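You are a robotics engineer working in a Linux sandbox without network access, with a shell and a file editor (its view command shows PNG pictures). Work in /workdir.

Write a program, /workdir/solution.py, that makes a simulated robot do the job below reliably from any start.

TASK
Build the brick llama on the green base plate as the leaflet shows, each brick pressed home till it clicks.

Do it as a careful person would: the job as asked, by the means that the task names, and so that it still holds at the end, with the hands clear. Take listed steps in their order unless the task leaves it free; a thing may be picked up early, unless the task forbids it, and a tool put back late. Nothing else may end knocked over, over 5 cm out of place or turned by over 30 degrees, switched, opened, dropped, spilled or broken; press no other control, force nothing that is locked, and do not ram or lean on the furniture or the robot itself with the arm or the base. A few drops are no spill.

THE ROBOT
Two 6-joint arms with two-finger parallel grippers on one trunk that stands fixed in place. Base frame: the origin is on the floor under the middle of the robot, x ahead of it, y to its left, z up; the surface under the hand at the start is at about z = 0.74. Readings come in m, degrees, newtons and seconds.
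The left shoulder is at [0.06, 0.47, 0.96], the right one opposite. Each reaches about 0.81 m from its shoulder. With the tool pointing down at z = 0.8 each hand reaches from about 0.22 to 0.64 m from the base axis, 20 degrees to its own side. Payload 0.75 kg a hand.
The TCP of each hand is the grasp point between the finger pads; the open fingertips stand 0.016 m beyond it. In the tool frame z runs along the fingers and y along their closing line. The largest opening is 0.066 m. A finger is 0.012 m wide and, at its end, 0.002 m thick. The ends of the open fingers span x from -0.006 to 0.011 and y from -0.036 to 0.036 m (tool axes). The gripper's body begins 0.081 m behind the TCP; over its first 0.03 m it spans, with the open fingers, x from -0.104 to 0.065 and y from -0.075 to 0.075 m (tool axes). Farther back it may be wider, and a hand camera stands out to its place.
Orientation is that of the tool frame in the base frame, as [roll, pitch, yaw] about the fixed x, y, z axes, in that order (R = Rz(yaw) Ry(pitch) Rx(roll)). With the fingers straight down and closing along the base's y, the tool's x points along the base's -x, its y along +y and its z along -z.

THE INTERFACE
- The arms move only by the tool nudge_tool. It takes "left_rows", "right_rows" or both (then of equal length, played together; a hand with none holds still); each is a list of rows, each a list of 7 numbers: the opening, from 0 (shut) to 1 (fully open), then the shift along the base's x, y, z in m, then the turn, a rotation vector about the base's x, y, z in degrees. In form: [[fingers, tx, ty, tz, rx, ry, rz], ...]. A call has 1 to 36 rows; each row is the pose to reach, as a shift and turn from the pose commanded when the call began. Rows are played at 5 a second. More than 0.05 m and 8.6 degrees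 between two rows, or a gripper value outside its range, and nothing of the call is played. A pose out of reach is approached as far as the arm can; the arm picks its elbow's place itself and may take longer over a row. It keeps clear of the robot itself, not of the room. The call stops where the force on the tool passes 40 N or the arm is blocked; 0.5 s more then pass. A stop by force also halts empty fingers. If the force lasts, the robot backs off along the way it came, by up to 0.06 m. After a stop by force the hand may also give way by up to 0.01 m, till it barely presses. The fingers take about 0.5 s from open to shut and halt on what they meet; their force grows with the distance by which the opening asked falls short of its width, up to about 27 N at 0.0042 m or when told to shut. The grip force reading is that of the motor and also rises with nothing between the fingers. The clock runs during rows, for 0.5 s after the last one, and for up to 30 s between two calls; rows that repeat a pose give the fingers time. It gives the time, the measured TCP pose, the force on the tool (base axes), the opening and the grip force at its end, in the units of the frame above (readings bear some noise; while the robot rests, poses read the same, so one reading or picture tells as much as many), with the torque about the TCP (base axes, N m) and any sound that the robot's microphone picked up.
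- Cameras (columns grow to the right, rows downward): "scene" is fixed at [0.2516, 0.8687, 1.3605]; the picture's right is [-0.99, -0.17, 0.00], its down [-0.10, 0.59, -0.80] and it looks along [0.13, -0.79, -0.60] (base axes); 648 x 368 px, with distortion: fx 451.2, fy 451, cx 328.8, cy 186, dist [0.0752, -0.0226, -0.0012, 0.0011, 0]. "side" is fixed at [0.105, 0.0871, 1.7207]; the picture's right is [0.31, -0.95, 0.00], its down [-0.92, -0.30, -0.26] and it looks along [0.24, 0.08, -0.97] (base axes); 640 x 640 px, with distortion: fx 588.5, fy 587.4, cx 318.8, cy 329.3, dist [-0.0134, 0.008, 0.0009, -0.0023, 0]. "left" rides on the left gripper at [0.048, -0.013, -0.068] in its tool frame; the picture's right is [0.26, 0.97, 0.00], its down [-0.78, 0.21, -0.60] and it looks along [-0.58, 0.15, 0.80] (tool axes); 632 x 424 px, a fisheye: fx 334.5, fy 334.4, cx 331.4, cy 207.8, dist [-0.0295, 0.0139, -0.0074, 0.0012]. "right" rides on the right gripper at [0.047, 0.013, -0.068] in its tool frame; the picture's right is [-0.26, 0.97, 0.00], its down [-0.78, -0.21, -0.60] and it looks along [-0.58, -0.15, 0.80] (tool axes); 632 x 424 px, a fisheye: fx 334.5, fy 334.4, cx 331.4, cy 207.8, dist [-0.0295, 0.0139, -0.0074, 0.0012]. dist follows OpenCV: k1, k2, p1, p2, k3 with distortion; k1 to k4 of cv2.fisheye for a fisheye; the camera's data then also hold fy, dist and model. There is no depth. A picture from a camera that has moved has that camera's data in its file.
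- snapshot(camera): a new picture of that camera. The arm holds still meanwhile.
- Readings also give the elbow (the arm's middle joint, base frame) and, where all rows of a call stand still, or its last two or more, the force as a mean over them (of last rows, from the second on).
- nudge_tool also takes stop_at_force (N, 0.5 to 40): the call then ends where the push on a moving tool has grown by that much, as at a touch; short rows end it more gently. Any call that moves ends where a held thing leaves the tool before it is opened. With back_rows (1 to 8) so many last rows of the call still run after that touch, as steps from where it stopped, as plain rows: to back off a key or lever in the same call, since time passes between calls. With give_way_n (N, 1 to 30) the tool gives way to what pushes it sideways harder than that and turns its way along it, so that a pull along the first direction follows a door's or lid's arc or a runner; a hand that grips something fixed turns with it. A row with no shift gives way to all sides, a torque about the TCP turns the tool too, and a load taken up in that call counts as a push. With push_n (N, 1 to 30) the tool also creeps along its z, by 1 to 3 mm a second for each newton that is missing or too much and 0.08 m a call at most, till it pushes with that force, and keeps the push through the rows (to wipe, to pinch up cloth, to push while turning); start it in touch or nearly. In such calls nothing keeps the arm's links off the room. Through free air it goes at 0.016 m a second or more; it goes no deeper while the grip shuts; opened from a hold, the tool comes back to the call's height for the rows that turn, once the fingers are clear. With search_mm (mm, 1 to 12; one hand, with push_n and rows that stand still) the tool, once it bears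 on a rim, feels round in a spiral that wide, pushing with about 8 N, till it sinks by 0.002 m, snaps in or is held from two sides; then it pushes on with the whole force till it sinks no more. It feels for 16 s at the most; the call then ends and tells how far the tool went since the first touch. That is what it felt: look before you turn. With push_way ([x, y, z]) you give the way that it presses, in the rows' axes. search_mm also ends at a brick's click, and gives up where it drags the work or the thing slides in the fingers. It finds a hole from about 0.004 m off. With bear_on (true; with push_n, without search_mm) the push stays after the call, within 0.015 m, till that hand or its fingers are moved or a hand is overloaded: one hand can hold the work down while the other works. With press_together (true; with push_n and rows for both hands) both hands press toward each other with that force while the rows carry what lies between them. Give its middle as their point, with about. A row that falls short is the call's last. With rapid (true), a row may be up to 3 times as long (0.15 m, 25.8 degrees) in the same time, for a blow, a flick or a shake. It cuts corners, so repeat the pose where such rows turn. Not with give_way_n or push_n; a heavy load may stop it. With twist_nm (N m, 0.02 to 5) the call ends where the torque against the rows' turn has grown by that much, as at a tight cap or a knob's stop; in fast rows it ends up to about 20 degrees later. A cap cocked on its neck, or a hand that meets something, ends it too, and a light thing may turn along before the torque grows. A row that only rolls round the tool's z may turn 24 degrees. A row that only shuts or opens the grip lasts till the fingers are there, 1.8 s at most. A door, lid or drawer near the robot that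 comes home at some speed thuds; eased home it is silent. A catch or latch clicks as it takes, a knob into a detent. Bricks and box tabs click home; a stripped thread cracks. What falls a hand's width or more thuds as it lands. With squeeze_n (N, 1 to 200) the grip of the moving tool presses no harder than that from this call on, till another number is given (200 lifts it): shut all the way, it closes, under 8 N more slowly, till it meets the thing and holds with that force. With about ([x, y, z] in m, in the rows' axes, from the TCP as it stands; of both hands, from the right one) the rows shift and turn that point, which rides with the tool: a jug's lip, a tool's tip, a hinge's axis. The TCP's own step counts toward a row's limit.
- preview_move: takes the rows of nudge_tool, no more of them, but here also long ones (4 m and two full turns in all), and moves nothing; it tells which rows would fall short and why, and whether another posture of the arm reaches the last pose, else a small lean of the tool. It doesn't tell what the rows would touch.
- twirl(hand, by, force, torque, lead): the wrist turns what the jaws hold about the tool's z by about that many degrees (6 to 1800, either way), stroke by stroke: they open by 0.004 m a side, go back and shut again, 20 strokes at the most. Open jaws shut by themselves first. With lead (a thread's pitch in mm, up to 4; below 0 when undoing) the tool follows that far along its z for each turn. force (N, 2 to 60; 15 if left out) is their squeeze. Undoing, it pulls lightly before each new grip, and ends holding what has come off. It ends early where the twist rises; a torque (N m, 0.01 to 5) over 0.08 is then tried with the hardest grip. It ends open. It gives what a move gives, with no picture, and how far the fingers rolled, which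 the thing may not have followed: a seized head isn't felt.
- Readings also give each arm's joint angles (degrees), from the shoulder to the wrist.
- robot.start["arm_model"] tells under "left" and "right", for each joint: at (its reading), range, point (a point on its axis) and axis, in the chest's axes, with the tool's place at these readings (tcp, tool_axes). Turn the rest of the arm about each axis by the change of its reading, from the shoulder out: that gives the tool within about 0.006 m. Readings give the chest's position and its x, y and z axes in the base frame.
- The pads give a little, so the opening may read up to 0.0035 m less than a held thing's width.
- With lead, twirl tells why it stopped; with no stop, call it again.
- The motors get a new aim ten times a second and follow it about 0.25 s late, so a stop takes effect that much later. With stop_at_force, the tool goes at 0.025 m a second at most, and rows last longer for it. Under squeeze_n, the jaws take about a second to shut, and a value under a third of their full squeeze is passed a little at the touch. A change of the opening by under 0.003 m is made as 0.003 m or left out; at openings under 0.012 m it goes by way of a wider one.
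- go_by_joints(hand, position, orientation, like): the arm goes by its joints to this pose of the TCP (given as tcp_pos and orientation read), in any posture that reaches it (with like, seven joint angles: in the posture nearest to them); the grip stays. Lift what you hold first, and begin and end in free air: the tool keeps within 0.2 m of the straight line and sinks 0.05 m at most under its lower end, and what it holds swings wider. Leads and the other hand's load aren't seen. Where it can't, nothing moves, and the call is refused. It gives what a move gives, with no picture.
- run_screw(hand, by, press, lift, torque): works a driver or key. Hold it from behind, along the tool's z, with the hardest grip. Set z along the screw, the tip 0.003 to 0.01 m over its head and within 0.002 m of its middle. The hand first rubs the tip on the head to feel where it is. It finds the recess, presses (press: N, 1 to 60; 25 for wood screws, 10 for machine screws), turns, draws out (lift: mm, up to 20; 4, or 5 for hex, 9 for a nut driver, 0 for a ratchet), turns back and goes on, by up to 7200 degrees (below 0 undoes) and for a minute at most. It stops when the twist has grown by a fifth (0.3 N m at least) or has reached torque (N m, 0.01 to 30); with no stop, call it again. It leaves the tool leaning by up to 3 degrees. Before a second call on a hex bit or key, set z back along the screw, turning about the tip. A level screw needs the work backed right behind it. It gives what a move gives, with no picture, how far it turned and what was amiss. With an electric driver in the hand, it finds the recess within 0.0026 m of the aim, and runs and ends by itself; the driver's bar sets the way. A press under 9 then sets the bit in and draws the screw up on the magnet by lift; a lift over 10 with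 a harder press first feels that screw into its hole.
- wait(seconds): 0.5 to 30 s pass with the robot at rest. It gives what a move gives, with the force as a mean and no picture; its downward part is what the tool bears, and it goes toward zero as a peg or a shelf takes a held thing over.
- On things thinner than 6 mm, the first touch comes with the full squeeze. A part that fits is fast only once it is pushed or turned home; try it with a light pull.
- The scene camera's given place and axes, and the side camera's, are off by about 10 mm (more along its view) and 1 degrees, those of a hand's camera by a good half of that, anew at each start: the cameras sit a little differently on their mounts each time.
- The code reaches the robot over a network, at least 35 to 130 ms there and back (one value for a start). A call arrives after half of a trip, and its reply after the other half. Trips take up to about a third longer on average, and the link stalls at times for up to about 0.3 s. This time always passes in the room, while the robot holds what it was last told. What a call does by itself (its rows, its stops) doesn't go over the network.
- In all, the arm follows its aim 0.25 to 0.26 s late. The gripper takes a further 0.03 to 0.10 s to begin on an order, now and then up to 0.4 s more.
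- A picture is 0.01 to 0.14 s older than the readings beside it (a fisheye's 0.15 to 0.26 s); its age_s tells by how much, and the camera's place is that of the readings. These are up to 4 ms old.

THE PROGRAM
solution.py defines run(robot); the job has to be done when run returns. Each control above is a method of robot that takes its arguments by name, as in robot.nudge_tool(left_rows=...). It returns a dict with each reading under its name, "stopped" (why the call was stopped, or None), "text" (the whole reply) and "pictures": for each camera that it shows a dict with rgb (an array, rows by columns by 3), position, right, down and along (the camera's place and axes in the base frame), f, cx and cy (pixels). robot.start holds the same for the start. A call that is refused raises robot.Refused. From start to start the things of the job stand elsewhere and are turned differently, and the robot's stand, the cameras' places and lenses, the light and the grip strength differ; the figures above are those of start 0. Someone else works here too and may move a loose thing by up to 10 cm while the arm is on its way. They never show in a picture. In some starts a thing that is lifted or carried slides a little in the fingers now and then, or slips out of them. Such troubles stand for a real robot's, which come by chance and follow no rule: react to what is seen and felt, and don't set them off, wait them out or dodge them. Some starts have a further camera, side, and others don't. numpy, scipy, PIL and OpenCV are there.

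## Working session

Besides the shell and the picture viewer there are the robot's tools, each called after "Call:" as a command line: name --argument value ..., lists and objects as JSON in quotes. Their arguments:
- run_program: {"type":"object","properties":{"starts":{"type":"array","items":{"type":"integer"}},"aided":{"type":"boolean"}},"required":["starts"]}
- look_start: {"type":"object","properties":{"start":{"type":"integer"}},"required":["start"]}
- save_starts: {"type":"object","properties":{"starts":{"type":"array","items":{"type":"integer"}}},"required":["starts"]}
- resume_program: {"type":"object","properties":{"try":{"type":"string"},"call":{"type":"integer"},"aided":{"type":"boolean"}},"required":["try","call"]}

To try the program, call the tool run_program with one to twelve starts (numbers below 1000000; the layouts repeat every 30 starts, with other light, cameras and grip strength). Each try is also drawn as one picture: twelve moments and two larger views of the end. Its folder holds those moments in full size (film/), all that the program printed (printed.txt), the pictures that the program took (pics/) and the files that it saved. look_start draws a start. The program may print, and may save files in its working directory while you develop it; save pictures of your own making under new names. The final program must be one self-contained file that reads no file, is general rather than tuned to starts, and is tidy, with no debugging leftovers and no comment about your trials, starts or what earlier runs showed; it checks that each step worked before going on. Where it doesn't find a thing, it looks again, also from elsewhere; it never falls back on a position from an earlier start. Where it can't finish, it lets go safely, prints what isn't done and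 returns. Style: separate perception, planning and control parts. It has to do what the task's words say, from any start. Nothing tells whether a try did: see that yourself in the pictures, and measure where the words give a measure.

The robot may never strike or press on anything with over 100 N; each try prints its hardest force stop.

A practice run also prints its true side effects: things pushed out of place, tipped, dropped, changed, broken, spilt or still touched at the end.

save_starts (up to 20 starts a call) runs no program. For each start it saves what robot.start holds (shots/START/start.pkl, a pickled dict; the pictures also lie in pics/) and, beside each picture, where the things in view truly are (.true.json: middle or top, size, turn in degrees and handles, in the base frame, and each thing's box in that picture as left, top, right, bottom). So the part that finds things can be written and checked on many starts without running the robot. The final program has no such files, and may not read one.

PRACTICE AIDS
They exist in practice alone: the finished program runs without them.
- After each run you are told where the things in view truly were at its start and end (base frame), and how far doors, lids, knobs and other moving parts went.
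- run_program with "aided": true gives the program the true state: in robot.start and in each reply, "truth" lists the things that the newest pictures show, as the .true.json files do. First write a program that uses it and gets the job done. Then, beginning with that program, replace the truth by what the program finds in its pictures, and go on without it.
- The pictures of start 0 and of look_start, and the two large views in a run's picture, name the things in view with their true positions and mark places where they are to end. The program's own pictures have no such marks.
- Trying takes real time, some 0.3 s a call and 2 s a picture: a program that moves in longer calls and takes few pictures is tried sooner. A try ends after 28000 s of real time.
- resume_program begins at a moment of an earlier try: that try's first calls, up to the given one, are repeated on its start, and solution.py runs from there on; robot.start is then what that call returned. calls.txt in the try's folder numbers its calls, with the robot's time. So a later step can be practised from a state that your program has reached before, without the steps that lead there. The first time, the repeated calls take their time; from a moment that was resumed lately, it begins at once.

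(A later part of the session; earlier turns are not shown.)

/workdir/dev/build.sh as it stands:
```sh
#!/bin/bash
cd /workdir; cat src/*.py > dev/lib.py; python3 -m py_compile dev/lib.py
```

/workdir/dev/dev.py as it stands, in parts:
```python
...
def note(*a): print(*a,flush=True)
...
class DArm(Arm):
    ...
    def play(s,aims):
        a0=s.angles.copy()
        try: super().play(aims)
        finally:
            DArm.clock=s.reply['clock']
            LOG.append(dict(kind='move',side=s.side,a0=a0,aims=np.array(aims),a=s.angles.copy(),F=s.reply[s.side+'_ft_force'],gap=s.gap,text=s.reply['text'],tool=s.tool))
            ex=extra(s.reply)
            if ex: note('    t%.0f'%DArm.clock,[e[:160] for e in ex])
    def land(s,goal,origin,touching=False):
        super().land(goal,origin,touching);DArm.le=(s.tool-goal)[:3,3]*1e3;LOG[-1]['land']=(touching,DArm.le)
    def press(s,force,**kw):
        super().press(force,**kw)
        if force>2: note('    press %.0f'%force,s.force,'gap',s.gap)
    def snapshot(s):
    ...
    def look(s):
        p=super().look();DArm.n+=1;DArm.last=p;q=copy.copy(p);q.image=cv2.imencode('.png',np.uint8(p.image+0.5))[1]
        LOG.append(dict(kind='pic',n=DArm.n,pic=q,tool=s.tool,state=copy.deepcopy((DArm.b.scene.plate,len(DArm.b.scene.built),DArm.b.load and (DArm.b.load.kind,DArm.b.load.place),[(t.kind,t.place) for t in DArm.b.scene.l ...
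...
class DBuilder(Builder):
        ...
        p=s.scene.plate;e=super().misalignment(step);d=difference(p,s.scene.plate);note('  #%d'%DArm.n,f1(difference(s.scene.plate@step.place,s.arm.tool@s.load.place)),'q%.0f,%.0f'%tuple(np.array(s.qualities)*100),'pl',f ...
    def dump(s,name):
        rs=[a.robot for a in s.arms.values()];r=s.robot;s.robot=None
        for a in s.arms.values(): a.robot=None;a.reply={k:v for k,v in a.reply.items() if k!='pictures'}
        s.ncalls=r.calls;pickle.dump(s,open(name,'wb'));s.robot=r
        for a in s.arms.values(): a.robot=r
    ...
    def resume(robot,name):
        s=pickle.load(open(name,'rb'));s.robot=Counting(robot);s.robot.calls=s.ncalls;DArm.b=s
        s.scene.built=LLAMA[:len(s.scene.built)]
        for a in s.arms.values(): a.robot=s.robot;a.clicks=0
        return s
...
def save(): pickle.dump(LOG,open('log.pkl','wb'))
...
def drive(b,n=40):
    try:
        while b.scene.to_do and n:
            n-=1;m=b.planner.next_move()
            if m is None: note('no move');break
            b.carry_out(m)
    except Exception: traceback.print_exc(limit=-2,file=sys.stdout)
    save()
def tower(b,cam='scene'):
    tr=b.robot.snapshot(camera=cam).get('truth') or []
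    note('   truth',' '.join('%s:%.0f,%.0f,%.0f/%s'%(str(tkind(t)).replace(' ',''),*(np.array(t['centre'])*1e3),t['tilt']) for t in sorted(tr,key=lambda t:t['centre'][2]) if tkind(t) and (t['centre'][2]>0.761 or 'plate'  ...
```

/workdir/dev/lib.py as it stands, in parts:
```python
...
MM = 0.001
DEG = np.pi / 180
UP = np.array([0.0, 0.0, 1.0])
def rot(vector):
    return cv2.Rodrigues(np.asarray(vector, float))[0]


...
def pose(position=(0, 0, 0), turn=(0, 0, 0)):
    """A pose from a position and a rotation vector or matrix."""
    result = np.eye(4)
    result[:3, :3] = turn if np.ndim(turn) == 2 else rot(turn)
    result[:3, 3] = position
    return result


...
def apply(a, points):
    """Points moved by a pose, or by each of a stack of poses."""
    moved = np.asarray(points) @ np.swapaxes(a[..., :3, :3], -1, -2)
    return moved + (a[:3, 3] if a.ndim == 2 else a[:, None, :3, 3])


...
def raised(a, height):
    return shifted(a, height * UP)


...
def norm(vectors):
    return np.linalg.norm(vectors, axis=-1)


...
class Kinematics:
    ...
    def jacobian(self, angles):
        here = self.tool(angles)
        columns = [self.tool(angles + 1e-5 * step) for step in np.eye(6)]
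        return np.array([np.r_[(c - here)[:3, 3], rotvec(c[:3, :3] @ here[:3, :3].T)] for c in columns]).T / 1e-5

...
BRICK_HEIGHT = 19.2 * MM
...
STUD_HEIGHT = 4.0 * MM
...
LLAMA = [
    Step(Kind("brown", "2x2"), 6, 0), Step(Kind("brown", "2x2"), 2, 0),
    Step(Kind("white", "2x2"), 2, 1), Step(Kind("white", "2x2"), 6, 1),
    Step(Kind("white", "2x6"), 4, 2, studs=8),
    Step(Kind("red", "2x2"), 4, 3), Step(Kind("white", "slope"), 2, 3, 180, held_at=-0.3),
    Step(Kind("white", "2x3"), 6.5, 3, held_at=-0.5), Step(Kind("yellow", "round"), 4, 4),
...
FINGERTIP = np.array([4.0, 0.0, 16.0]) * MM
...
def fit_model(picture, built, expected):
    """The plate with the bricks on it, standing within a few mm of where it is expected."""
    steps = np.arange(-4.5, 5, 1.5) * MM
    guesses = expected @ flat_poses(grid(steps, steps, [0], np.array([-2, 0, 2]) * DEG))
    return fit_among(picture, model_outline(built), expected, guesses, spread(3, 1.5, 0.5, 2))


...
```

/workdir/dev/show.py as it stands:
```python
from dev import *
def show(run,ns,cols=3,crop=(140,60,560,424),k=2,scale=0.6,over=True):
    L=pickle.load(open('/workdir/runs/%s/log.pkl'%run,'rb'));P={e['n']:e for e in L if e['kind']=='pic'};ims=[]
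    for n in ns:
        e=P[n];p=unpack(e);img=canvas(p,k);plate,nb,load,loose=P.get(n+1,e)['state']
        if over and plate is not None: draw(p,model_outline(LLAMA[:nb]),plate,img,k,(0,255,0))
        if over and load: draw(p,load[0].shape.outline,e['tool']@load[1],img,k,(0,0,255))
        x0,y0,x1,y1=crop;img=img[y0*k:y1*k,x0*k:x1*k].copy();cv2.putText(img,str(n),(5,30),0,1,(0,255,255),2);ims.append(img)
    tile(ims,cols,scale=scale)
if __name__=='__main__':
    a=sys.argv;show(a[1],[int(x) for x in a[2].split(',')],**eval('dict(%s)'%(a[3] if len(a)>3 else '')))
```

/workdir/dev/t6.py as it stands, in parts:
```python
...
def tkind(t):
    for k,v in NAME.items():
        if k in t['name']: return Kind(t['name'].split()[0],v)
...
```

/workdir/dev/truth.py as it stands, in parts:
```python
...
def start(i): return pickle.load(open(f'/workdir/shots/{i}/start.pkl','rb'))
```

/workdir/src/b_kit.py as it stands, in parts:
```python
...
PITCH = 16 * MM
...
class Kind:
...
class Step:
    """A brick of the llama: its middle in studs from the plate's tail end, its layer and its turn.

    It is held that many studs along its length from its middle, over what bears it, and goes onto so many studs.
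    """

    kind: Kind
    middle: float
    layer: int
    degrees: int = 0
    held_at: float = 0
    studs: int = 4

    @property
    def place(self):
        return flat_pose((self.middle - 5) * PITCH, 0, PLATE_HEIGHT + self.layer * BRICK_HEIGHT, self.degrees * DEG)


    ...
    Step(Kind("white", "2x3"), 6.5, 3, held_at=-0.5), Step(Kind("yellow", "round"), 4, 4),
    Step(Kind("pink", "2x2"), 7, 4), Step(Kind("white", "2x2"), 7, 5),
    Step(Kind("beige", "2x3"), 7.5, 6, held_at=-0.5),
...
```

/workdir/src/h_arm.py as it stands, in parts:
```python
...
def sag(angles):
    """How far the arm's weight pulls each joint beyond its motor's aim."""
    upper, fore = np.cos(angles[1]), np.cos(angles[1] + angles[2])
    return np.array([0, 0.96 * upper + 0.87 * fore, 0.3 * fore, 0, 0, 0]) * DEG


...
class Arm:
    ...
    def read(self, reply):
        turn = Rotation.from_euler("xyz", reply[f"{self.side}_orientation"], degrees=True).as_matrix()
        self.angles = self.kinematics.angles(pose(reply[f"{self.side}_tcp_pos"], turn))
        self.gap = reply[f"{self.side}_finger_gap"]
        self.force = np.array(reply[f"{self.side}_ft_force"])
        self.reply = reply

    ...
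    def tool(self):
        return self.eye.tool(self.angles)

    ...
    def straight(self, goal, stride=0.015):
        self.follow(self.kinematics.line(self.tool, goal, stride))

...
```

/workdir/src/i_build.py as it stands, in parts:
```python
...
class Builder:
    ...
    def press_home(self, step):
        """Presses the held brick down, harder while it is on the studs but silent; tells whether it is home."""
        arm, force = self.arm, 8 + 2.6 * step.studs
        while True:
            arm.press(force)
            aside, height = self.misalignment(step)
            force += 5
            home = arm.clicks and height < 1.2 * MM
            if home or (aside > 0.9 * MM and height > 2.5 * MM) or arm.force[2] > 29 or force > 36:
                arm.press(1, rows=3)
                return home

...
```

```bash
cd /workdir; head -n 12 runs/022_start0/printed.txt | cut -c1-330
```

```text
   truth greenplate:509,144,751/0 brown2x2:556,135,764/0 brown2x2:493,147,764/0 white2x2:493,147,783/0 white2x2:556,135,783/0 white2x6:524,141,803/0 red2x2:524,141,822/0 white2x3:485,148,822/1 whiteslope:556,135,822/0 yellowround:524,141,841/0 pink2x2:477,150,841/1 white2x2:476,150,860/1 beige2x3:468,151,879/1
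c289 t0 r457 left brown 1x2 step 12 lean 0 skew 0 [414. 323.] -> [484. 144.] head -11
  #3 0.3 0.8 9.4 -0.3 -0.5 -0.0 q64,53 pl 
  #4 -0.4 0.4 2.4 -0.2 -0.1 0.1 q63,55 pl 
    t672 ['heard: click, pop']
    press 13 [ 1.3 -1.1 12.1] gap 0.0306
  #5 -0.5 0.4 -0.8 -0.5 0.3 0.1 q66,55 pl 
   truth greenplate:509,144,751/0 brown2x2:556,135,764/0 brown2x2:493,147,764/0 white2x2:493,147,783/0 white2x2:556,135,783/0 white2x6:524,141,803/0 red2x2:524,141,822/0 white2x3:485,148,822/1 whiteslope:555,135,822/0 yellowround:524,141,841/0 pink2x2:476,150,841/1 white2x2:476,150,860/1 beige2x3:468,152,879/1 brown1x2:483,149,8
[ 1.9 -1.6 -3.9]
   truth greenplate:506,144,758/1 brown2x2:553,135,770/1 brown2x2:490,147,771/1 white2x2:490,147,790/1 white2x2:553,135,790/1 white2x6:522,141,809/1 red2x2:522,141,828/1 whiteslope:554,135,828/1 white2x3:483,149,829/0 yellowround:523,141,848/1 pink2x2:475,150,848/0 white2x2:475,150,868/0 beige2x3:467,152,887/0 brown1x2:483,149,9
   truth greenplate:506,142,751/0 brown2x2:554,133,764/0 brown2x2:491,145,764/0 white2x2:491,145,783/0 white2x2:554,133,783/0 white2x6:522,139,803/0 red2x2:522,139,822/0 white2x3:483,147,822/1 whiteslope:553,133,822/0 yellowround:522,139,841/0 pink2x2:475,148,841/1 white2x2:474,148,860/0 beige2x3:466,150,879/0 brown1x2:482,147,8
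c310 t683 r494 left white slope step 13 lean 0 skew 0 [341. 235.] -> [460. 150.] head -11
```

```bash
cd /workdir; python3 - <<'EOF'
s=open('src/h_arm.py').read()
a=s.index('    def press(')
s=s[:a]+'''    def press(self, force, point, rows=5):
        """Winds each joint up by just what makes the tool bear with that force on that point."""
        wrench = np.r_[force, np.cross(point - self.tool[:3, 3], force)]
        torques = wrench @ self.kinematics.jacobian(self.angles + self.eye.offsets)
        aim = self.angles - sag(self.angles) + torques / self.STIFFNESS + self.DEAD_ZONE * np.sign(torques)
        self.play([*np.linspace(self.aim, aim, rows + 1)[1:], aim, aim])
'''
open('src/h_arm.py','w').write(s)
s=open('src/b_kit.py').read()
s=s.replace('''    It is held that many studs along its length from its middle, over what bears it, and goes onto so many studs.
''','''    It is held that many studs along its length from its middle, over what bears it, and goes onto so many studs.
    On the overhanging neck, the push is slanted by some degrees toward the tail so that it levers nothing off.
''')
s=s.replace("    studs: int = 4\n","    studs: int = 4\n    slant: int = 0\n")
a=s.index('    Step(Kind("pink"');b=s.index(']\nKINDS')
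s=s[:a]+'''    Step(Kind("pink", "2x2"), 7, 4, slant=6), Step(Kind("white", "2x2"), 7, 5, slant=6),
    Step(Kind("beige", "2x3"), 7.5, 6, held_at=-0.5, slant=7),
    Step(Kind("white", "slope"), 8, 7, held_at=-0.3, slant=14),
    Step(Kind("brown", "1x2"), 6.5, 7, 90, studs=2, slant=6),
'''+s[b:]
open('src/b_kit.py','w').write(s)
s=open('src/i_build.py').read()
s=s.replace('''        while True:
            arm.press(force)
''','''        way = self.scene.plate[:3, :3] @ rot((0, step.slant * DEG, 0)) @ -UP
        point = apply(self.scene.plate @ step.place, (step.held_at * PITCH, 0, 0))
        while True:
            arm.press(force * way, point)
''').replace("arm.press(1, rows=3)","arm.press(way, point, rows=3)")
open('src/i_build.py','w').write(s)
s=open('dev/dev.py').read()
s=s.replace('''    def press(s,force,**kw):
        super().press(force,**kw)
        if force>2: note('    press %.0f'%force,''','''    def press(s,force,point,**kw):
        super().press(force,point,**kw)
        if norm(force)>2: note('    press %.0f'%norm(force),''')
s=s.replace("if tkind(t) and (t['centre'][2]>0.761 or 'plate' in t['name'])","if tkind(t) and t['centre'][2]>0.8 and 'red' not in t['name'] and 'round' not in t['name']")
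open('dev/dev.py','w').write(s)
EOF
dev/build.sh; cat > solution.py <<'EOF'
import sys; sys.path.insert(0,'/workdir/dev')
from dev import *
def run(robot):
    b=DBuilder.resume(robot,'/workdir/runs/021_start0/state_167.pkl')
    rel=b.release
    def release(room):
        rel(room)
        if b.arm.side=='left': tower(b)
    b.release=release
    drive(b)
EOF
```

```text
(no output)
```

Call:
resume_program --try "021_start0" --call 167 --aided true

```text
start 0: the program ran to its end; ended at 396 s after 0 calls; force stops 0; side effects: none; picture: runs/023_start0/film.png
truly, at the start (base frame, m): green base plate middle [0.509, 0.143, 0.751], turned 171.0 degrees; brown two-by-two brick middle [0.399, 0.068, 0.758], turned -172.0 degrees; brown two-by-two brick middle [0.36, 0.121, 0.758], turned 7.0 degrees; white two-by-two brick middle [0.282, -0.053, 0.758], turned 20.0 degrees; white two-by-two brick middle [0.461, -0.059, 0.758], turned -169.0 degrees; white two-by-six brick middle [0.484, 0.274, 0.758], turned 88.0 degrees; white two-by-two sloped brick middle [0.341, 0.238, 0.758], turned -89.0 degrees; red two-by-two brick middle [0.568, 0.225, 0.758], turned -22.0 degrees; white two-by-three brick middle [0.566, -0.081, 0.758], turned 69.0 degrees; yellow round brick middle [0.287, 0.06, 0.758], turned -114.0 degrees; pink two-by-two brick middle [0.331, 0.294, 0.758], turned 152.0 degrees; white two-by-two brick middle [0.431, 0.406, 0.756], turned 171.0 degrees; beige two-by-three brick middle [0.567, 0.008, 0.758], turned 119.0 degrees; white two-by-two sloped brick middle [0.273, 0.419, 0.752], turned 176.0 degrees; brown one-by-two brick middle [0.413, 0.325, 0.758], turned -163.0 degrees; folded teal t-shirt middle [0.455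, -0.24, 0.771], turned -89.0 degrees
truly, at the end (base frame, m): green base plate middle [0.509, 0.145, 0.751], turned 170.0 degrees; brown two-by-two brick middle [0.556, 0.136, 0.764], turned -100.0 degrees; brown two-by-two brick middle [0.493, 0.147, 0.764], turned 80.0 degrees; white two-by-two brick middle [0.493, 0.147, 0.783], turned 80.0 degrees; white two-by-two brick middle [0.461, -0.059, 0.758], turned -169.0 degrees; white two-by-six brick middle [0.524, 0.142, 0.803], turned 170.0 degrees; white two-by-two sloped brick middle [0.341, 0.238, 0.758], turned -89.0 degrees; red two-by-two brick middle [0.524, 0.142, 0.822], turned -10.0 degrees; white two-by-three brick middle [0.41, 0.032, 0.758], turned 60.0 degrees; yellow round brick middle [0.287, 0.06, 0.758], turned -114.0 degrees; pink two-by-two brick middle [0.331, 0.294, 0.758], turned 152.0 degrees; white two-by-two brick middle [0.556, 0.136, 0.783], turned 80.0 degrees; beige two-by-three brick middle [0.567, 0.008, 0.758], turned 119.0 degrees; white two-by-two sloped brick middle [0.556, 0.136, 0.822], turned -10.0 degrees; brown one-by-two brick middle [0.413, 0.325, 0.758], turned -164.0 degrees; blue play board middle [0.565, 0.15, 0.743], turned -90.0 degrees
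Traceback (most recent call last):
  File "/workdir/dev/dev.py", line 50, in carry_out
    s.dump('state_%03d.pkl'%s.robot.calls)
    ~~~~~~^^^^^^^^^^^^^^^^^^^^^^^^^^^^^^^^
  File "/workdir/dev/dev.py", line 41, in dump
    s.ncalls=r.calls;pickle.dump(s,open(name,'wb'));s.robot=r
                     ~~~~~~~~~~~^^^^^^^^^^^^^^^^^^^
AttributeError: Can't get local object 'run.<locals>.release'
```

```bash
cd /workdir; head -n 32 runs/023_start0/printed.txt | cut -c1-230
```

```text
Traceback (most recent call last):
  File "/workdir/dev/dev.py", line 50, in carry_out
    s.dump('state_%03d.pkl'%s.robot.calls)
    ~~~~~~^^^^^^^^^^^^^^^^^^^^^^^^^^^^^^^^
  File "/workdir/dev/dev.py", line 41, in dump
    s.ncalls=r.calls;pickle.dump(s,open(name,'wb'));s.robot=r
                     ~~~~~~~~~~~^^^^^^^^^^^^^^^^^^^
AttributeError: Can't get local object 'run.<locals>.release'
```

```bash
cd /workdir; python3 - <<'EOF'
s=open('dev/dev.py').read()
s=s.replace("    def dump(s,name):","    def release(s,room):\n        super().release(room)\n        if s.watch and len(s.scene.built)>6: tower(s)\n    watch=False\n    def dump(s,name):")
open('dev/dev.py','w').write(s)
EOF
cat > solution.py <<'EOF'
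import sys; sys.path.insert(0,'/workdir/dev')
from dev import *
def run(robot):
    b=DBuilder.resume(robot,'/workdir/runs/021_start0/state_167.pkl');b.watch=True
    drive(b)
EOF
```

```text
(no output)
```

Call:
resume_program --try "021_start0" --call 167 --aided true

```text
start 0: the program ran to its end; ended at 703 s after 156 calls; force stops 0; side effects: none; picture: runs/024_start0/film.png
truly, at the start (base frame, m): green base plate middle [0.509, 0.143, 0.751], turned 171.0 degrees; brown two-by-two brick middle [0.399, 0.068, 0.758], turned -172.0 degrees; brown two-by-two brick middle [0.36, 0.121, 0.758], turned 7.0 degrees; white two-by-two brick middle [0.282, -0.053, 0.758], turned 20.0 degrees; white two-by-two brick middle [0.461, -0.059, 0.758], turned -169.0 degrees; white two-by-six brick middle [0.484, 0.274, 0.758], turned 88.0 degrees; white two-by-two sloped brick middle [0.341, 0.238, 0.758], turned -89.0 degrees; red two-by-two brick middle [0.568, 0.225, 0.758], turned -22.0 degrees; white two-by-three brick middle [0.566, -0.081, 0.758], turned 69.0 degrees; yellow round brick middle [0.287, 0.06, 0.758], turned -114.0 degrees; pink two-by-two brick middle [0.331, 0.294, 0.758], turned 152.0 degrees; white two-by-two brick middle [0.431, 0.406, 0.756], turned 171.0 degrees; beige two-by-three brick middle [0.567, 0.008, 0.758], turned 119.0 degrees; white two-by-two sloped brick middle [0.273, 0.419, 0.752], turned 176.0 degrees; brown one-by-two brick middle [0.413, 0.325, 0.758], turned -163.0 degrees; folded teal t-shirt middle [0.455, -0.24, 0.771], turned -89.0 degrees
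truly, at the end (base frame, m): green base plate middle [0.508, 0.145, 0.751], turned 170.0 degrees; brown two-by-two brick middle [0.555, 0.137, 0.764], turned -100.0 degrees; brown two-by-two brick middle [0.492, 0.148, 0.764], turned 80.0 degrees; white two-by-two brick middle [0.492, 0.148, 0.783], turned 80.0 degrees; white two-by-two brick middle [0.476, 0.15, 0.86], turned -100.0 degrees; white two-by-six brick middle [0.523, 0.142, 0.803], turned 170.0 degrees; white two-by-two sloped brick middle [0.459, 0.153, 0.898], turned 170.0 degrees; red two-by-two brick middle [0.523, 0.142, 0.822], turned -9.0 degrees; white two-by-three brick middle [0.484, 0.149, 0.822], turned 170.0 degrees; yellow round brick middle [0.523, 0.142, 0.841], turned -99.0 degrees; pink two-by-two brick middle [0.476, 0.15, 0.841], turned 170.0 degrees; white two-by-two brick middle [0.555, 0.137, 0.783], turned 80.0 degrees; beige two-by-three brick middle [0.468, 0.152, 0.879], turned 170.0 degrees; white two-by-two sloped brick middle [0.555, 0.137, 0.822], turned -10.0 degrees; brown one-by-two brick middle [0.483, 0.149, 0.899], turned -100.0 degrees; blue play board middle [0.565, 0.15, 0.743], turned -90.0 degrees

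    press 23 [-5.3  2.9 25.8] gap 0.0306
  #17 -0.3 0.1 0.0 0.1 0.6 0.0 q69,72 pl 
   truth white2x6:523,142,803/0 white2x3:484,149,822/0 whiteslope:555,137,822/0 pink2x2:476,151,841/0
c223 t497 r126 right white 2x2 stage lean 8 skew 0 [462. -61.] -> [380.  15.] head 60
   truth white2x6:523,142,803/0 white2x3:484,149,822/0 whiteslope:555,137,822/0 pink2x2:476,151,841/0
c236 t528 r155 left white 2x2 step 10 lean 0 skew 0 [380.  15.] -> [477. 148.] head -10
  #22 -0.7 0.7 10.3 -0.4 0.3 0.1 q68,69 pl 
  #23 0.1 0.3 4.0 0.1 0.4 -0.2 q68,74 pl 
    t561 ['heard: click']
    press 18 [ 3.2 -3.3 19.3] gap 0.0306
  #24 0.3 0.4 0.4 0.2 0.1 -0.2 q68,74 pl 
   truth white2x6:523,143,803/0 white2x3:484,149,822/0 whiteslope:555,137,822/0 pink2x2:476,151,841/0 white2x2:476,151,860/0
c255 t566 r192 right beige 2x3 stage lean 40 skew 0 [567.   5.] -> [440.  45.] head 30
   truth white2x6:523,143,803/0 white2x3:484,149,822/0 whiteslope:555,137,822/0 pink2x2:476,151,841/0 white2x2:476,151,860/0
c267 t594 r216 left beige 2x3 step 11 lean 8 skew 0 [440.  45.] -> [469. 150.] head -10
  #29 -0.8 1.3 9.0 -0.0 0.1 0.1 q59,65 pl 
  #30 -0.1 1.3 4.7 -0.0 -0.0 -0.0 q58,64 pl 
  #31 -0.3 -0.9 3.7 -0.4 0.1 0.1 q61,65 pl 
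    press 18 [-1.   0.3 13.8] gap 0.0306
  #32 0.0 -1.2 0.3 -0.4 -0.1 -0.1 q63,65 pl 
    t632 ['heard: click']
    press 23 [-1.  -0.4 22.2] gap 0.0306
  #33 -0.0 -0.9 0.0 -0.3 -0.0 -0.1 q63,65 pl 
   truth white2x6:523,143,803/0 white2x3:484,149,822/0 whiteslope:555,137,822/0 pink2x2:476,151,841/0 white2x2:476,151,860/0 beige2x3:468,152,879/1
c289 t637 r267 left white slope step 12 lean 0 skew 0 [341. 235.] -> [460. 149.] head -10
  #36 -0.7 0.1 7.8 0.6 0.7 -0.2 q64,73 pl 
  #37 0.1 0.3 3.6 0.1 0.1 0.1 q62,68 pl 
    t666 ['heard: click']
    press 18 [ 0.4 -2.1 19.1] gap 0.0306
  #38 0.2 0.2 0.1 0.0 -0.3 0.0 q61,67 pl 
   truth white2x6:523,142,803/0 white2x3:484,149,822/0 whiteslope:555,137,822/0 pink2x2:476,151,841/0 white2x2:476,151,860/0 beige2x3:468,152,879/1 whiteslope:460,153,898/1
c306 t671 r309 left brown 1x2 step 13 lean 0 skew 0 [414. 323.] -> [484. 146.] head -10
  #41 0.5 2.1 9.1 -1.2 -0.0 -0.2 q57,53 pl 
  #42 -0.2 0.7 2.5 0.9 -0.4 -0.1 q49,52 pl 
    t698 ['heard: click']
    press 13 [ 3.3 -2.8 15.8] gap 0.0306
  #43 0.0 -0.5 0.3 0.3 -0.0 -0.2 q59,51 pl 
   truth white2x6:523,142,803/0 white2x3:484,149,822/1 whiteslope:555,137,822/0 pink2x2:476,150,841/1 white2x2:476,150,860/1 beige2x3:468,152,879/1 whiteslope:459,153,898/1 brown1x2:483,149,899/2
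```

```bash
cd /workdir; head -n 40 runs/024_start0/printed.txt | cut -c1-230
```

```text
c167 t0 r1 left white 2x3 step 7 lean 0 skew 0 [410.  30.] -> [486. 146.] head -10
  #3 2.5 0.6 8.1 0.0 0.0 -0.2 q70,76 pl 
  #4 0.1 0.2 3.8 -0.2 -0.0 0.2 q71,72 pl 
    t429 ['heard: click']
    press 18 [ 0.8 -1.6 14.5] gap 0.0306
  #5 0.3 0.1 0.3 -0.3 -0.0 0.1 q71,71 pl 
   truth white2x6:524,142,803/0 white2x3:484,149,822/1 whiteslope:555,137,822/0
c185 t434 r39 left yellow round step 8 lean 8 skew 0 [288.  59.] -> [524. 139.] head -10
  #8 -0.3 0.1 7.6 0.5 -0.1 0.1 q58,66 pl 
  #9 0.3 -0.1 3.4 0.2 0.1 0.0 q56,65 pl 
    press 18 [ 0.   1.5 14. ] gap 0.0301
  #10 0.1 -0.1 -0.1 0.5 0.4 0.1 q55,65 pl 
    t461 ['heard: click']
    press 23 [-3.3  2.8 17.2] gap 0.0301
  #11 0.1 -0.1 -0.3 0.5 -0.4 -0.1 q55,65 pl 
   truth white2x6:524,142,803/0 white2x3:484,149,822/1 whiteslope:555,137,822/0
c204 t466 r80 left pink 2x2 step 9 lean 0 skew 0 [332. 293.] -> [477. 147.] head -10
  #14 0.5 0.3 9.4 -0.1 0.1 -0.1 q66,73 pl 
  #15 0.0 0.4 3.9 -0.4 -0.1 0.3 q65,74 pl 
    press 18 [ 2.5 -2.7 17.4] gap 0.0306
  #16 -0.2 -0.0 0.3 -0.4 0.2 0.1 q67,72 pl 
    t491 ['heard: click']
    press 23 [-5.3  2.9 25.8] gap 0.0306
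  #17 -0.3 0.1 0.0 0.1 0.6 0.0 q69,72 pl 
   truth white2x6:523,142,803/0 white2x3:484,149,822/0 whiteslope:555,137,822/0 pink2x2:476,151,841/0
c223 t497 r126 right white 2x2 stage lean 8 skew 0 [462. -61.] -> [380.  15.] head 60
   truth white2x6:523,142,803/0 white2x3:484,149,822/0 whiteslope:555,137,822/0 pink2x2:476,151,841/0
c236 t528 r155 left white 2x2 step 10 lean 0 skew 0 [380.  15.] -> [477. 148.] head -10
  #22 -0.7 0.7 10.3 -0.4 0.3 0.1 q68,69 pl 
  #23 0.1 0.3 4.0 0.1 0.4 -0.2 q68,74 pl 
    t561 ['heard: click']
    press 18 [ 3.2 -3.3 19.3] gap 0.0306
  #24 0.3 0.4 0.4 0.2 0.1 -0.2 q68,74 pl 
   truth white2x6:523,143,803/0 white2x3:484,149,822/0 whiteslope:555,137,822/0 pink2x2:476,151,841/0 white2x2:476,151,860/0
c255 t566 r192 right beige 2x3 stage lean 40 skew 0 [567.   5.] -> [440.  45.] head 30
   truth white2x6:523,143,803/0 white2x3:484,149,822/0 whiteslope:555,137,822/0 pink2x2:476,151,841/0 white2x2:476,151,860/0
c267 t594 r216 left beige 2x3 step 11 lean 8 skew 0 [440.  45.] -> [469. 150.] head -10
  #29 -0.8 1.3 9.0 -0.0 0.1 0.1 q59,65 pl 
  #30 -0.1 1.3 4.7 -0.0 -0.0 -0.0 q58,64 pl 
  #31 -0.3 -0.9 3.7 -0.4 0.1 0.1 q61,65 pl 
```

```bash
cd /workdir
python3 - <<'EOF'
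s=open('src/h_arm.py').read()
s+='''
    def relax(self):
        """Takes all the wind-up out of the joints, without moving them."""
        aim = self.angles - sag(self.angles)
        self.play([*np.linspace(self.aim, aim, 3)[1:], aim])
'''
open('src/h_arm.py','w').write(s)
s=open('src/i_build.py').read()
s=s.replace("arm.press(way, point, rows=3)","arm.relax()")
open('src/i_build.py','w').write(s)
EOF
dev/build.sh; cat > solution.py <<'EOF'
import sys; sys.path.insert(0,'/workdir/dev')
from dev import *
def run(robot):
    b=DBuilder.resume(robot,'/workdir/runs/024_start0/state_306.pkl');b.watch=True
    drive(b);arm,sc=b.arm,b.scene;st=LLAMA[-1]
    for f,sl in((20,5),(26,5),(26,8),(26,5),(26,3),(26,5)):
        top=apply(sc.plate@st.place,(0,0,BRICK_HEIGHT+STUD_HEIGHT));ax=arm.tool[:3,:3];T=pose(top-ax@FINGERTIP,ax)
        arm.opening=0.0135;arm.land(raised(T,8*MM),8*MM*UP);f_=fit_model(arm.look(),sc.built,sc.plate);sc.plate=f_.place
        top=apply(sc.plate@st.place,(0,0,BRICK_HEIGHT+STUD_HEIGHT));T=pose(top-ax@FINGERTIP,ax)
        arm.land(raised(T,-1*MM),9*MM*UP,touching=True);note('touch',DArm.le,arm.force)
        arm.press(f*(sc.plate[:3,:3]@rot((0,sl*DEG,0))@-UP),top);note((arm.tool-T)[:3,3]*1e3);tower(b);arm.relax();arm.straight(raised(arm.tool,15*MM));tower(b)
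    save()
EOF
```

```text
(no output)
```

Call:
resume_program --try "024_start0" --call 306 --aided true

```text
start 0: the program ran to its end; ended at 768 s after 67 calls; force stops 0; side effects: none; picture: runs/025_start0/film.png
truly, at the start (base frame, m): green base plate middle [0.509, 0.143, 0.751], turned 171.0 degrees; brown two-by-two brick middle [0.399, 0.068, 0.758], turned -172.0 degrees; brown two-by-two brick middle [0.36, 0.121, 0.758], turned 7.0 degrees; white two-by-two brick middle [0.282, -0.053, 0.758], turned 20.0 degrees; white two-by-two brick middle [0.461, -0.059, 0.758], turned -169.0 degrees; white two-by-six brick middle [0.484, 0.274, 0.758], turned 88.0 degrees; white two-by-two sloped brick middle [0.341, 0.238, 0.758], turned -89.0 degrees; red two-by-two brick middle [0.568, 0.225, 0.758], turned -22.0 degrees; white two-by-three brick middle [0.566, -0.081, 0.758], turned 69.0 degrees; yellow round brick middle [0.287, 0.06, 0.758], turned -114.0 degrees; pink two-by-two brick middle [0.331, 0.294, 0.758], turned 152.0 degrees; white two-by-two brick middle [0.431, 0.406, 0.756], turned 171.0 degrees; beige two-by-three brick middle [0.567, 0.008, 0.758], turned 119.0 degrees; white two-by-two sloped brick middle [0.273, 0.419, 0.752], turned 176.0 degrees; brown one-by-two brick middle [0.413, 0.325, 0.758], turned -163.0 degrees; folded teal t-shirt middle [0.455, -0.24, 0.771], turned -89.0 degrees
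truly, at the end (base frame, m): green base plate middle [0.508, 0.145, 0.751], turned 171.0 degrees; brown two-by-two brick middle [0.555, 0.138, 0.764], turned -99.0 degrees; brown two-by-two brick middle [0.492, 0.148, 0.764], turned 81.0 degrees; white two-by-two brick middle [0.492, 0.148, 0.783], turned 81.0 degrees; white two-by-two brick middle [0.477, 0.15, 0.86], turned -99.0 degrees; white two-by-six brick middle [0.523, 0.143, 0.803], turned 171.0 degrees; white two-by-two sloped brick middle [0.462, 0.152, 0.903], turned 171.0 degrees; red two-by-two brick middle [0.523, 0.143, 0.822], turned -9.0 degrees; white two-by-three brick middle [0.484, 0.149, 0.822], turned 171.0 degrees; yellow round brick middle [0.523, 0.143, 0.841], turned -99.0 degrees; pink two-by-two brick middle [0.476, 0.151, 0.841], turned 171.0 degrees; white two-by-two brick middle [0.555, 0.138, 0.783], turned 80.0 degrees; beige two-by-three brick middle [0.469, 0.152, 0.88], turned 171.0 degrees; white two-by-two sloped brick middle [0.555, 0.138, 0.822], turned -9.0 degrees; brown one-by-two brick middle [0.486, 0.149, 0.899], turned -99.0 degrees; blue play board middle [0.565, 0.15, 0.743], turned -90.0 degrees
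2
touch [ 1.25 -0.15 -0.2 ] [-0.7  0.9  1.4]
    press 26 [-3.7  2.  21.7] gap 0.0134
[ 0.35 -0.06 -4.  ]
   truth white2x6:523,143,802/0 white2x3:484,149,822/0 whiteslope:555,138,822/0 pink2x2:476,151,841/0 white2x2:476,151,860/0 beige2x3:468,152,879/1 brown1x2:484,149,898/1 whiteslope:461,153,902/2
   truth white2x6:523,143,803/0 white2x3:484,150,822/0 whiteslope:555,138,822/0 pink2x2:476,151,841/0 white2x2:476,151,860/0 beige2x3:468,152,879/1 brown1x2:484,149,899/1 whiteslope:461,153,902/2
touch [-0.31  0.45 -0.96] [-1.1  2.5  0.5]
    t734 ['heard: pop']
    press 26 [ 1.3 -2.3 28.3] gap 0.0134
[ 0.89  0.46 -3.89]
   truth white2x6:523,143,802/0 white2x3:484,149,822/0 whiteslope:555,138,822/0 pink2x2:476,151,841/1 white2x2:476,151,860/1 beige2x3:469,152,880/1 brown1x2:485,149,898/2 whiteslope:461,153,903/2
   truth white2x6:523,143,803/0 white2x3:484,149,822/0 whiteslope:555,138,822/0 pink2x2:476,151,841/1 white2x2:477,151,860/1 beige2x3:469,152,880/1 brown1x2:485,149,899/2 whiteslope:462,153,903/3
touch [-0.38  0.76 -1.58] [-4.4  3.6  1.4]
    press 26 [ 1.9 -2.1 27.9] gap 0.0134
[-0.08  0.57 -3.18]
   truth white2x6:523,143,802/0 white2x3:484,149,822/0 whiteslope:555,138,822/0 pink2x2:476,151,841/1 white2x2:477,150,860/1 beige2x3:469,152,880/1 brown1x2:485,149,898/2 whiteslope:462,152,903/3
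   truth white2x6:523,143,803/0 white2x3:484,149,822/0 whiteslope:555,138,822/0 pink2x2:476,151,841/1 white2x2:477,151,860/1 beige2x3:469,152,880/1 brown1x2:485,149,899/2 whiteslope:462,153,903/3
touch [ 0.19 -0.53 -0.15] [-4.2  3.6 -0.3]
    press 26 [-8.6  6.6 18. ] gap 0.0136
[ 0.19 -0.82 -2.36]
   truth white2x6:523,143,802/0 white2x3:484,149,822/0 whiteslope:555,138,822/0 pink2x2:476,151,841/1 white2x2:477,150,860/1 beige2x3:469,151,880/1 brown1x2:485,149,899/2 whiteslope:462,152,903/3
   truth white2x6:523,143,803/0 white2x3:484,149,822/0 whiteslope:555,138,822/0 pink2x2:476,151,841/1 white2x2:477,151,860/1 beige2x3:469,152,880/1 brown1x2:485,149,899/2 whiteslope:462,153,903/3
touch [0.31 0.13 0.18] [1.5 0.  1.4]
    press 26 [-6.2  3.3 23.9] gap 0.0134
[ 0.41  0.14 -2.93]
   truth white2x6:523,143,802/0 white2x3:484,149,822/0 whiteslope:555,138,822/0 pink2x2:476,151,841/1 white2x2:477,150,860/1 beige2x3:469,151,880/1 brown1x2:486,149,899/2 whiteslope:462,152,903/3
   truth white2x6:523,143,803/0 white2x3:484,149,822/0 whiteslope:555,138,822/0 pink2x2:476,151,841/1 white2x2:477,150,860/1 beige2x3:469,152,880/1 brown1x2:486,149,899/2 whiteslope:462,152,903/3
```

```bash
cd /workdir; sed -e 's/white2x6[^ ]* //; s/whiteslope:55[^ ]* //; s/[a-z]*\(2x.\|slope\|1x2\)://g' runs/025_start0/printed.txt | cut -c1-230
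```

```text
c306 t0 r276 left brown 1x2 step 13 lean 0 skew 0 [414. 323.] -> [484. 146.] head -10
  #3 -0.1 4.5 8.2 2.0 -0.1 -0.1 q58,53 pl 
  #4 -1.1 0.3 0.1 -3.0 0.1 0.1 q48,49 pl -0.7 -0.2 1.0 -0.2 0.8 -0.0
    press 13 [ 0.  -0.4 10.3] gap 0.0306
  #5 -0.4 -0.2 -3.4 -3.4 0.0 -0.1 q58,51 pl 
    t699 ['heard: click']
    press 18 [ 2.3 -2.2 18.2] gap 0.0306
  #6 -0.3 -0.6 -3.4 -2.5 -0.1 0.1 q49,50 pl 0.0 -0.0 -0.4 0.0 -0.7 -0.1
   truth 484,150,822/0 476,151,841/0 476,151,860/0 468,152,879/0 484,150,899/2 460,153,902/1
touch [-0.34  0.31 -1.01] [-3.4  1.9 -0.7]
    t712 ['heard: click']
    press 20 [ 2.2 -3.3 22.8] gap 0.0134
[-0.14 -0.09 -3.71]
   truth 484,150,822/0 476,151,841/0 476,151,860/0 468,152,879/0 484,149,898/1 460,153,902/2
   truth 484,150,822/0 476,151,841/0 476,151,860/0 468,152,879/0 484,149,899/1 460,153,902/2
touch [ 1.25 -0.15 -0.2 ] [-0.7  0.9  1.4]
    press 26 [-3.7  2.  21.7] gap 0.0134
[ 0.35 -0.06 -4.  ]
   truth 484,149,822/0 476,151,841/0 476,151,860/0 468,152,879/1 484,149,898/1 461,153,902/2
   truth 484,150,822/0 476,151,841/0 476,151,860/0 468,152,879/1 484,149,899/1 461,153,902/2
touch [-0.31  0.45 -0.96] [-1.1  2.5  0.5]
    t734 ['heard: pop']
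    press 26 [ 1.3 -2.3 28.3] gap 0.0134
[ 0.89  0.46 -3.89]
   truth 484,149,822/0 476,151,841/1 476,151,860/1 469,152,880/1 485,149,898/2 461,153,903/2
   truth 484,149,822/0 476,151,841/1 477,151,860/1 469,152,880/1 485,149,899/2 462,153,903/3
touch [-0.38  0.76 -1.58] [-4.4  3.6  1.4]
    press 26 [ 1.9 -2.1 27.9] gap 0.0134
[-0.08  0.57 -3.18]
   truth 484,149,822/0 476,151,841/1 477,150,860/1 469,152,880/1 485,149,898/2 462,152,903/3
   truth 484,149,822/0 476,151,841/1 477,151,860/1 469,152,880/1 485,149,899/2 462,153,903/3
touch [ 0.19 -0.53 -0.15] [-4.2  3.6 -0.3]
    press 26 [-8.6  6.6 18. ] gap 0.0136
[ 0.19 -0.82 -2.36]
   truth 484,149,822/0 476,151,841/1 477,150,860/1 469,151,880/1 485,149,899/2 462,152,903/3
   truth 484,149,822/0 476,151,841/1 477,151,860/1 469,152,880/1 485,149,899/2 462,153,903/3
touch [0.31 0.13 0.18] [1.5 0.  1.4]
    press 26 [-6.2  3.3 23.9] gap 0.0134
[ 0.41  0.14 -2.93]
   truth 484,149,822/0 476,151,841/1 477,150,860/1 469,151,880/1 486,149,899/2 462,152,903/3
   truth 484,149,822/0 476,151,841/1 477,150,860/1 469,152,880/1 486,149,899/2 462,152,903/3
```

```bash
cd /workdir; cat > solution.py <<'EOF'
import sys; sys.path.insert(0,'/workdir/dev')
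from dev import *
def run(robot):
    b=DBuilder.resume(robot,'/workdir/runs/024_start0/state_306.pkl');tower(b);note(robot.start['left_tcp_pos'],b.arms['left'].reply['left_tcp_pos'])
EOF
python3 dev/show.py 025_start0 2,3,4,5 "cols=2,over=False,scale=0.7"; sed -n '300,308p' runs/024_start0/calls.txt
```

```text
300 663.5 s snapshot
301 665.7 s nudge_tool
302 665.8 s snapshot
303 667.6 s nudge_tool
304 669.0 s nudge_tool
305 671.0 s nudge_tool
306 671.0 s snapshot
307 675.9 s nudge_tool
308 676.2 s snapshot
```

Call:
resume_program --try "024_start0" --call 306 --aided true

```text
start 0: the program ran to its end; ended at 671 s after 1 calls; force stops 0; side effects: none; picture: runs/026_start0/film.png
truly, at the start (base frame, m): green base plate middle [0.509, 0.143, 0.751], turned 171.0 degrees; brown two-by-two brick middle [0.399, 0.068, 0.758], turned -172.0 degrees; brown two-by-two brick middle [0.36, 0.121, 0.758], turned 7.0 degrees; white two-by-two brick middle [0.282, -0.053, 0.758], turned 20.0 degrees; white two-by-two brick middle [0.461, -0.059, 0.758], turned -169.0 degrees; white two-by-six brick middle [0.484, 0.274, 0.758], turned 88.0 degrees; white two-by-two sloped brick middle [0.341, 0.238, 0.758], turned -89.0 degrees; red two-by-two brick middle [0.568, 0.225, 0.758], turned -22.0 degrees; white two-by-three brick middle [0.566, -0.081, 0.758], turned 69.0 degrees; yellow round brick middle [0.287, 0.06, 0.758], turned -114.0 degrees; pink two-by-two brick middle [0.331, 0.294, 0.758], turned 152.0 degrees; white two-by-two brick middle [0.431, 0.406, 0.756], turned 171.0 degrees; beige two-by-three brick middle [0.567, 0.008, 0.758], turned 119.0 degrees; white two-by-two sloped brick middle [0.273, 0.419, 0.752], turned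 176.0 degrees; brown one-by-two brick middle [0.413, 0.325, 0.758], turned -163.0 degrees; folded teal t-shirt middle [0.455, -0.24, 0.771], turned -89.0 degrees
truly, at the end (base frame, m): green base plate middle [0.508, 0.145, 0.751], turned 170.0 degrees; brown two-by-two brick middle [0.555, 0.137, 0.764], turned -100.0 degrees; brown two-by-two brick middle [0.492, 0.148, 0.764], turned 80.0 degrees; white two-by-two brick middle [0.492, 0.148, 0.783], turned 80.0 degrees; white two-by-two brick middle [0.475, 0.151, 0.86], turned -100.0 degrees; white two-by-six brick middle [0.523, 0.143, 0.803], turned 170.0 degrees; white two-by-two sloped brick middle [0.46, 0.153, 0.902], turned 170.0 degrees; red two-by-two brick middle [0.523, 0.143, 0.822], turned -9.0 degrees; white two-by-three brick middle [0.484, 0.149, 0.822], turned 170.0 degrees; yellow round brick middle [0.523, 0.143, 0.841], turned -99.0 degrees; pink two-by-two brick middle [0.476, 0.151, 0.841], turned 170.0 degrees; white two-by-two brick middle [0.555, 0.137, 0.783], turned 80.0 degrees; beige two-by-three brick middle [0.467, 0.152, 0.879], turned 170.0 degrees; white two-by-two sloped brick middle [0.555, 0.137, 0.822], turned -10.0 degrees; brown one-by-two brick middle [0.413, 0.325, 0.758], turned -164.0 degrees; blue play board middle [0.565, 0.15, 0.743], turned -90.0 degrees
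   truth white2x6:523,143,803/0 white2x3:484,149,822/1 whiteslope:555,137,822/0 pink2x2:476,151,841/1 white2x2:475,151,860/1 beige2x3:467,152,879/1 whiteslope:460,153,902/0
[0.469, 0.1523, 0.9528] [0.469, 0.1524, 0.9531]
```

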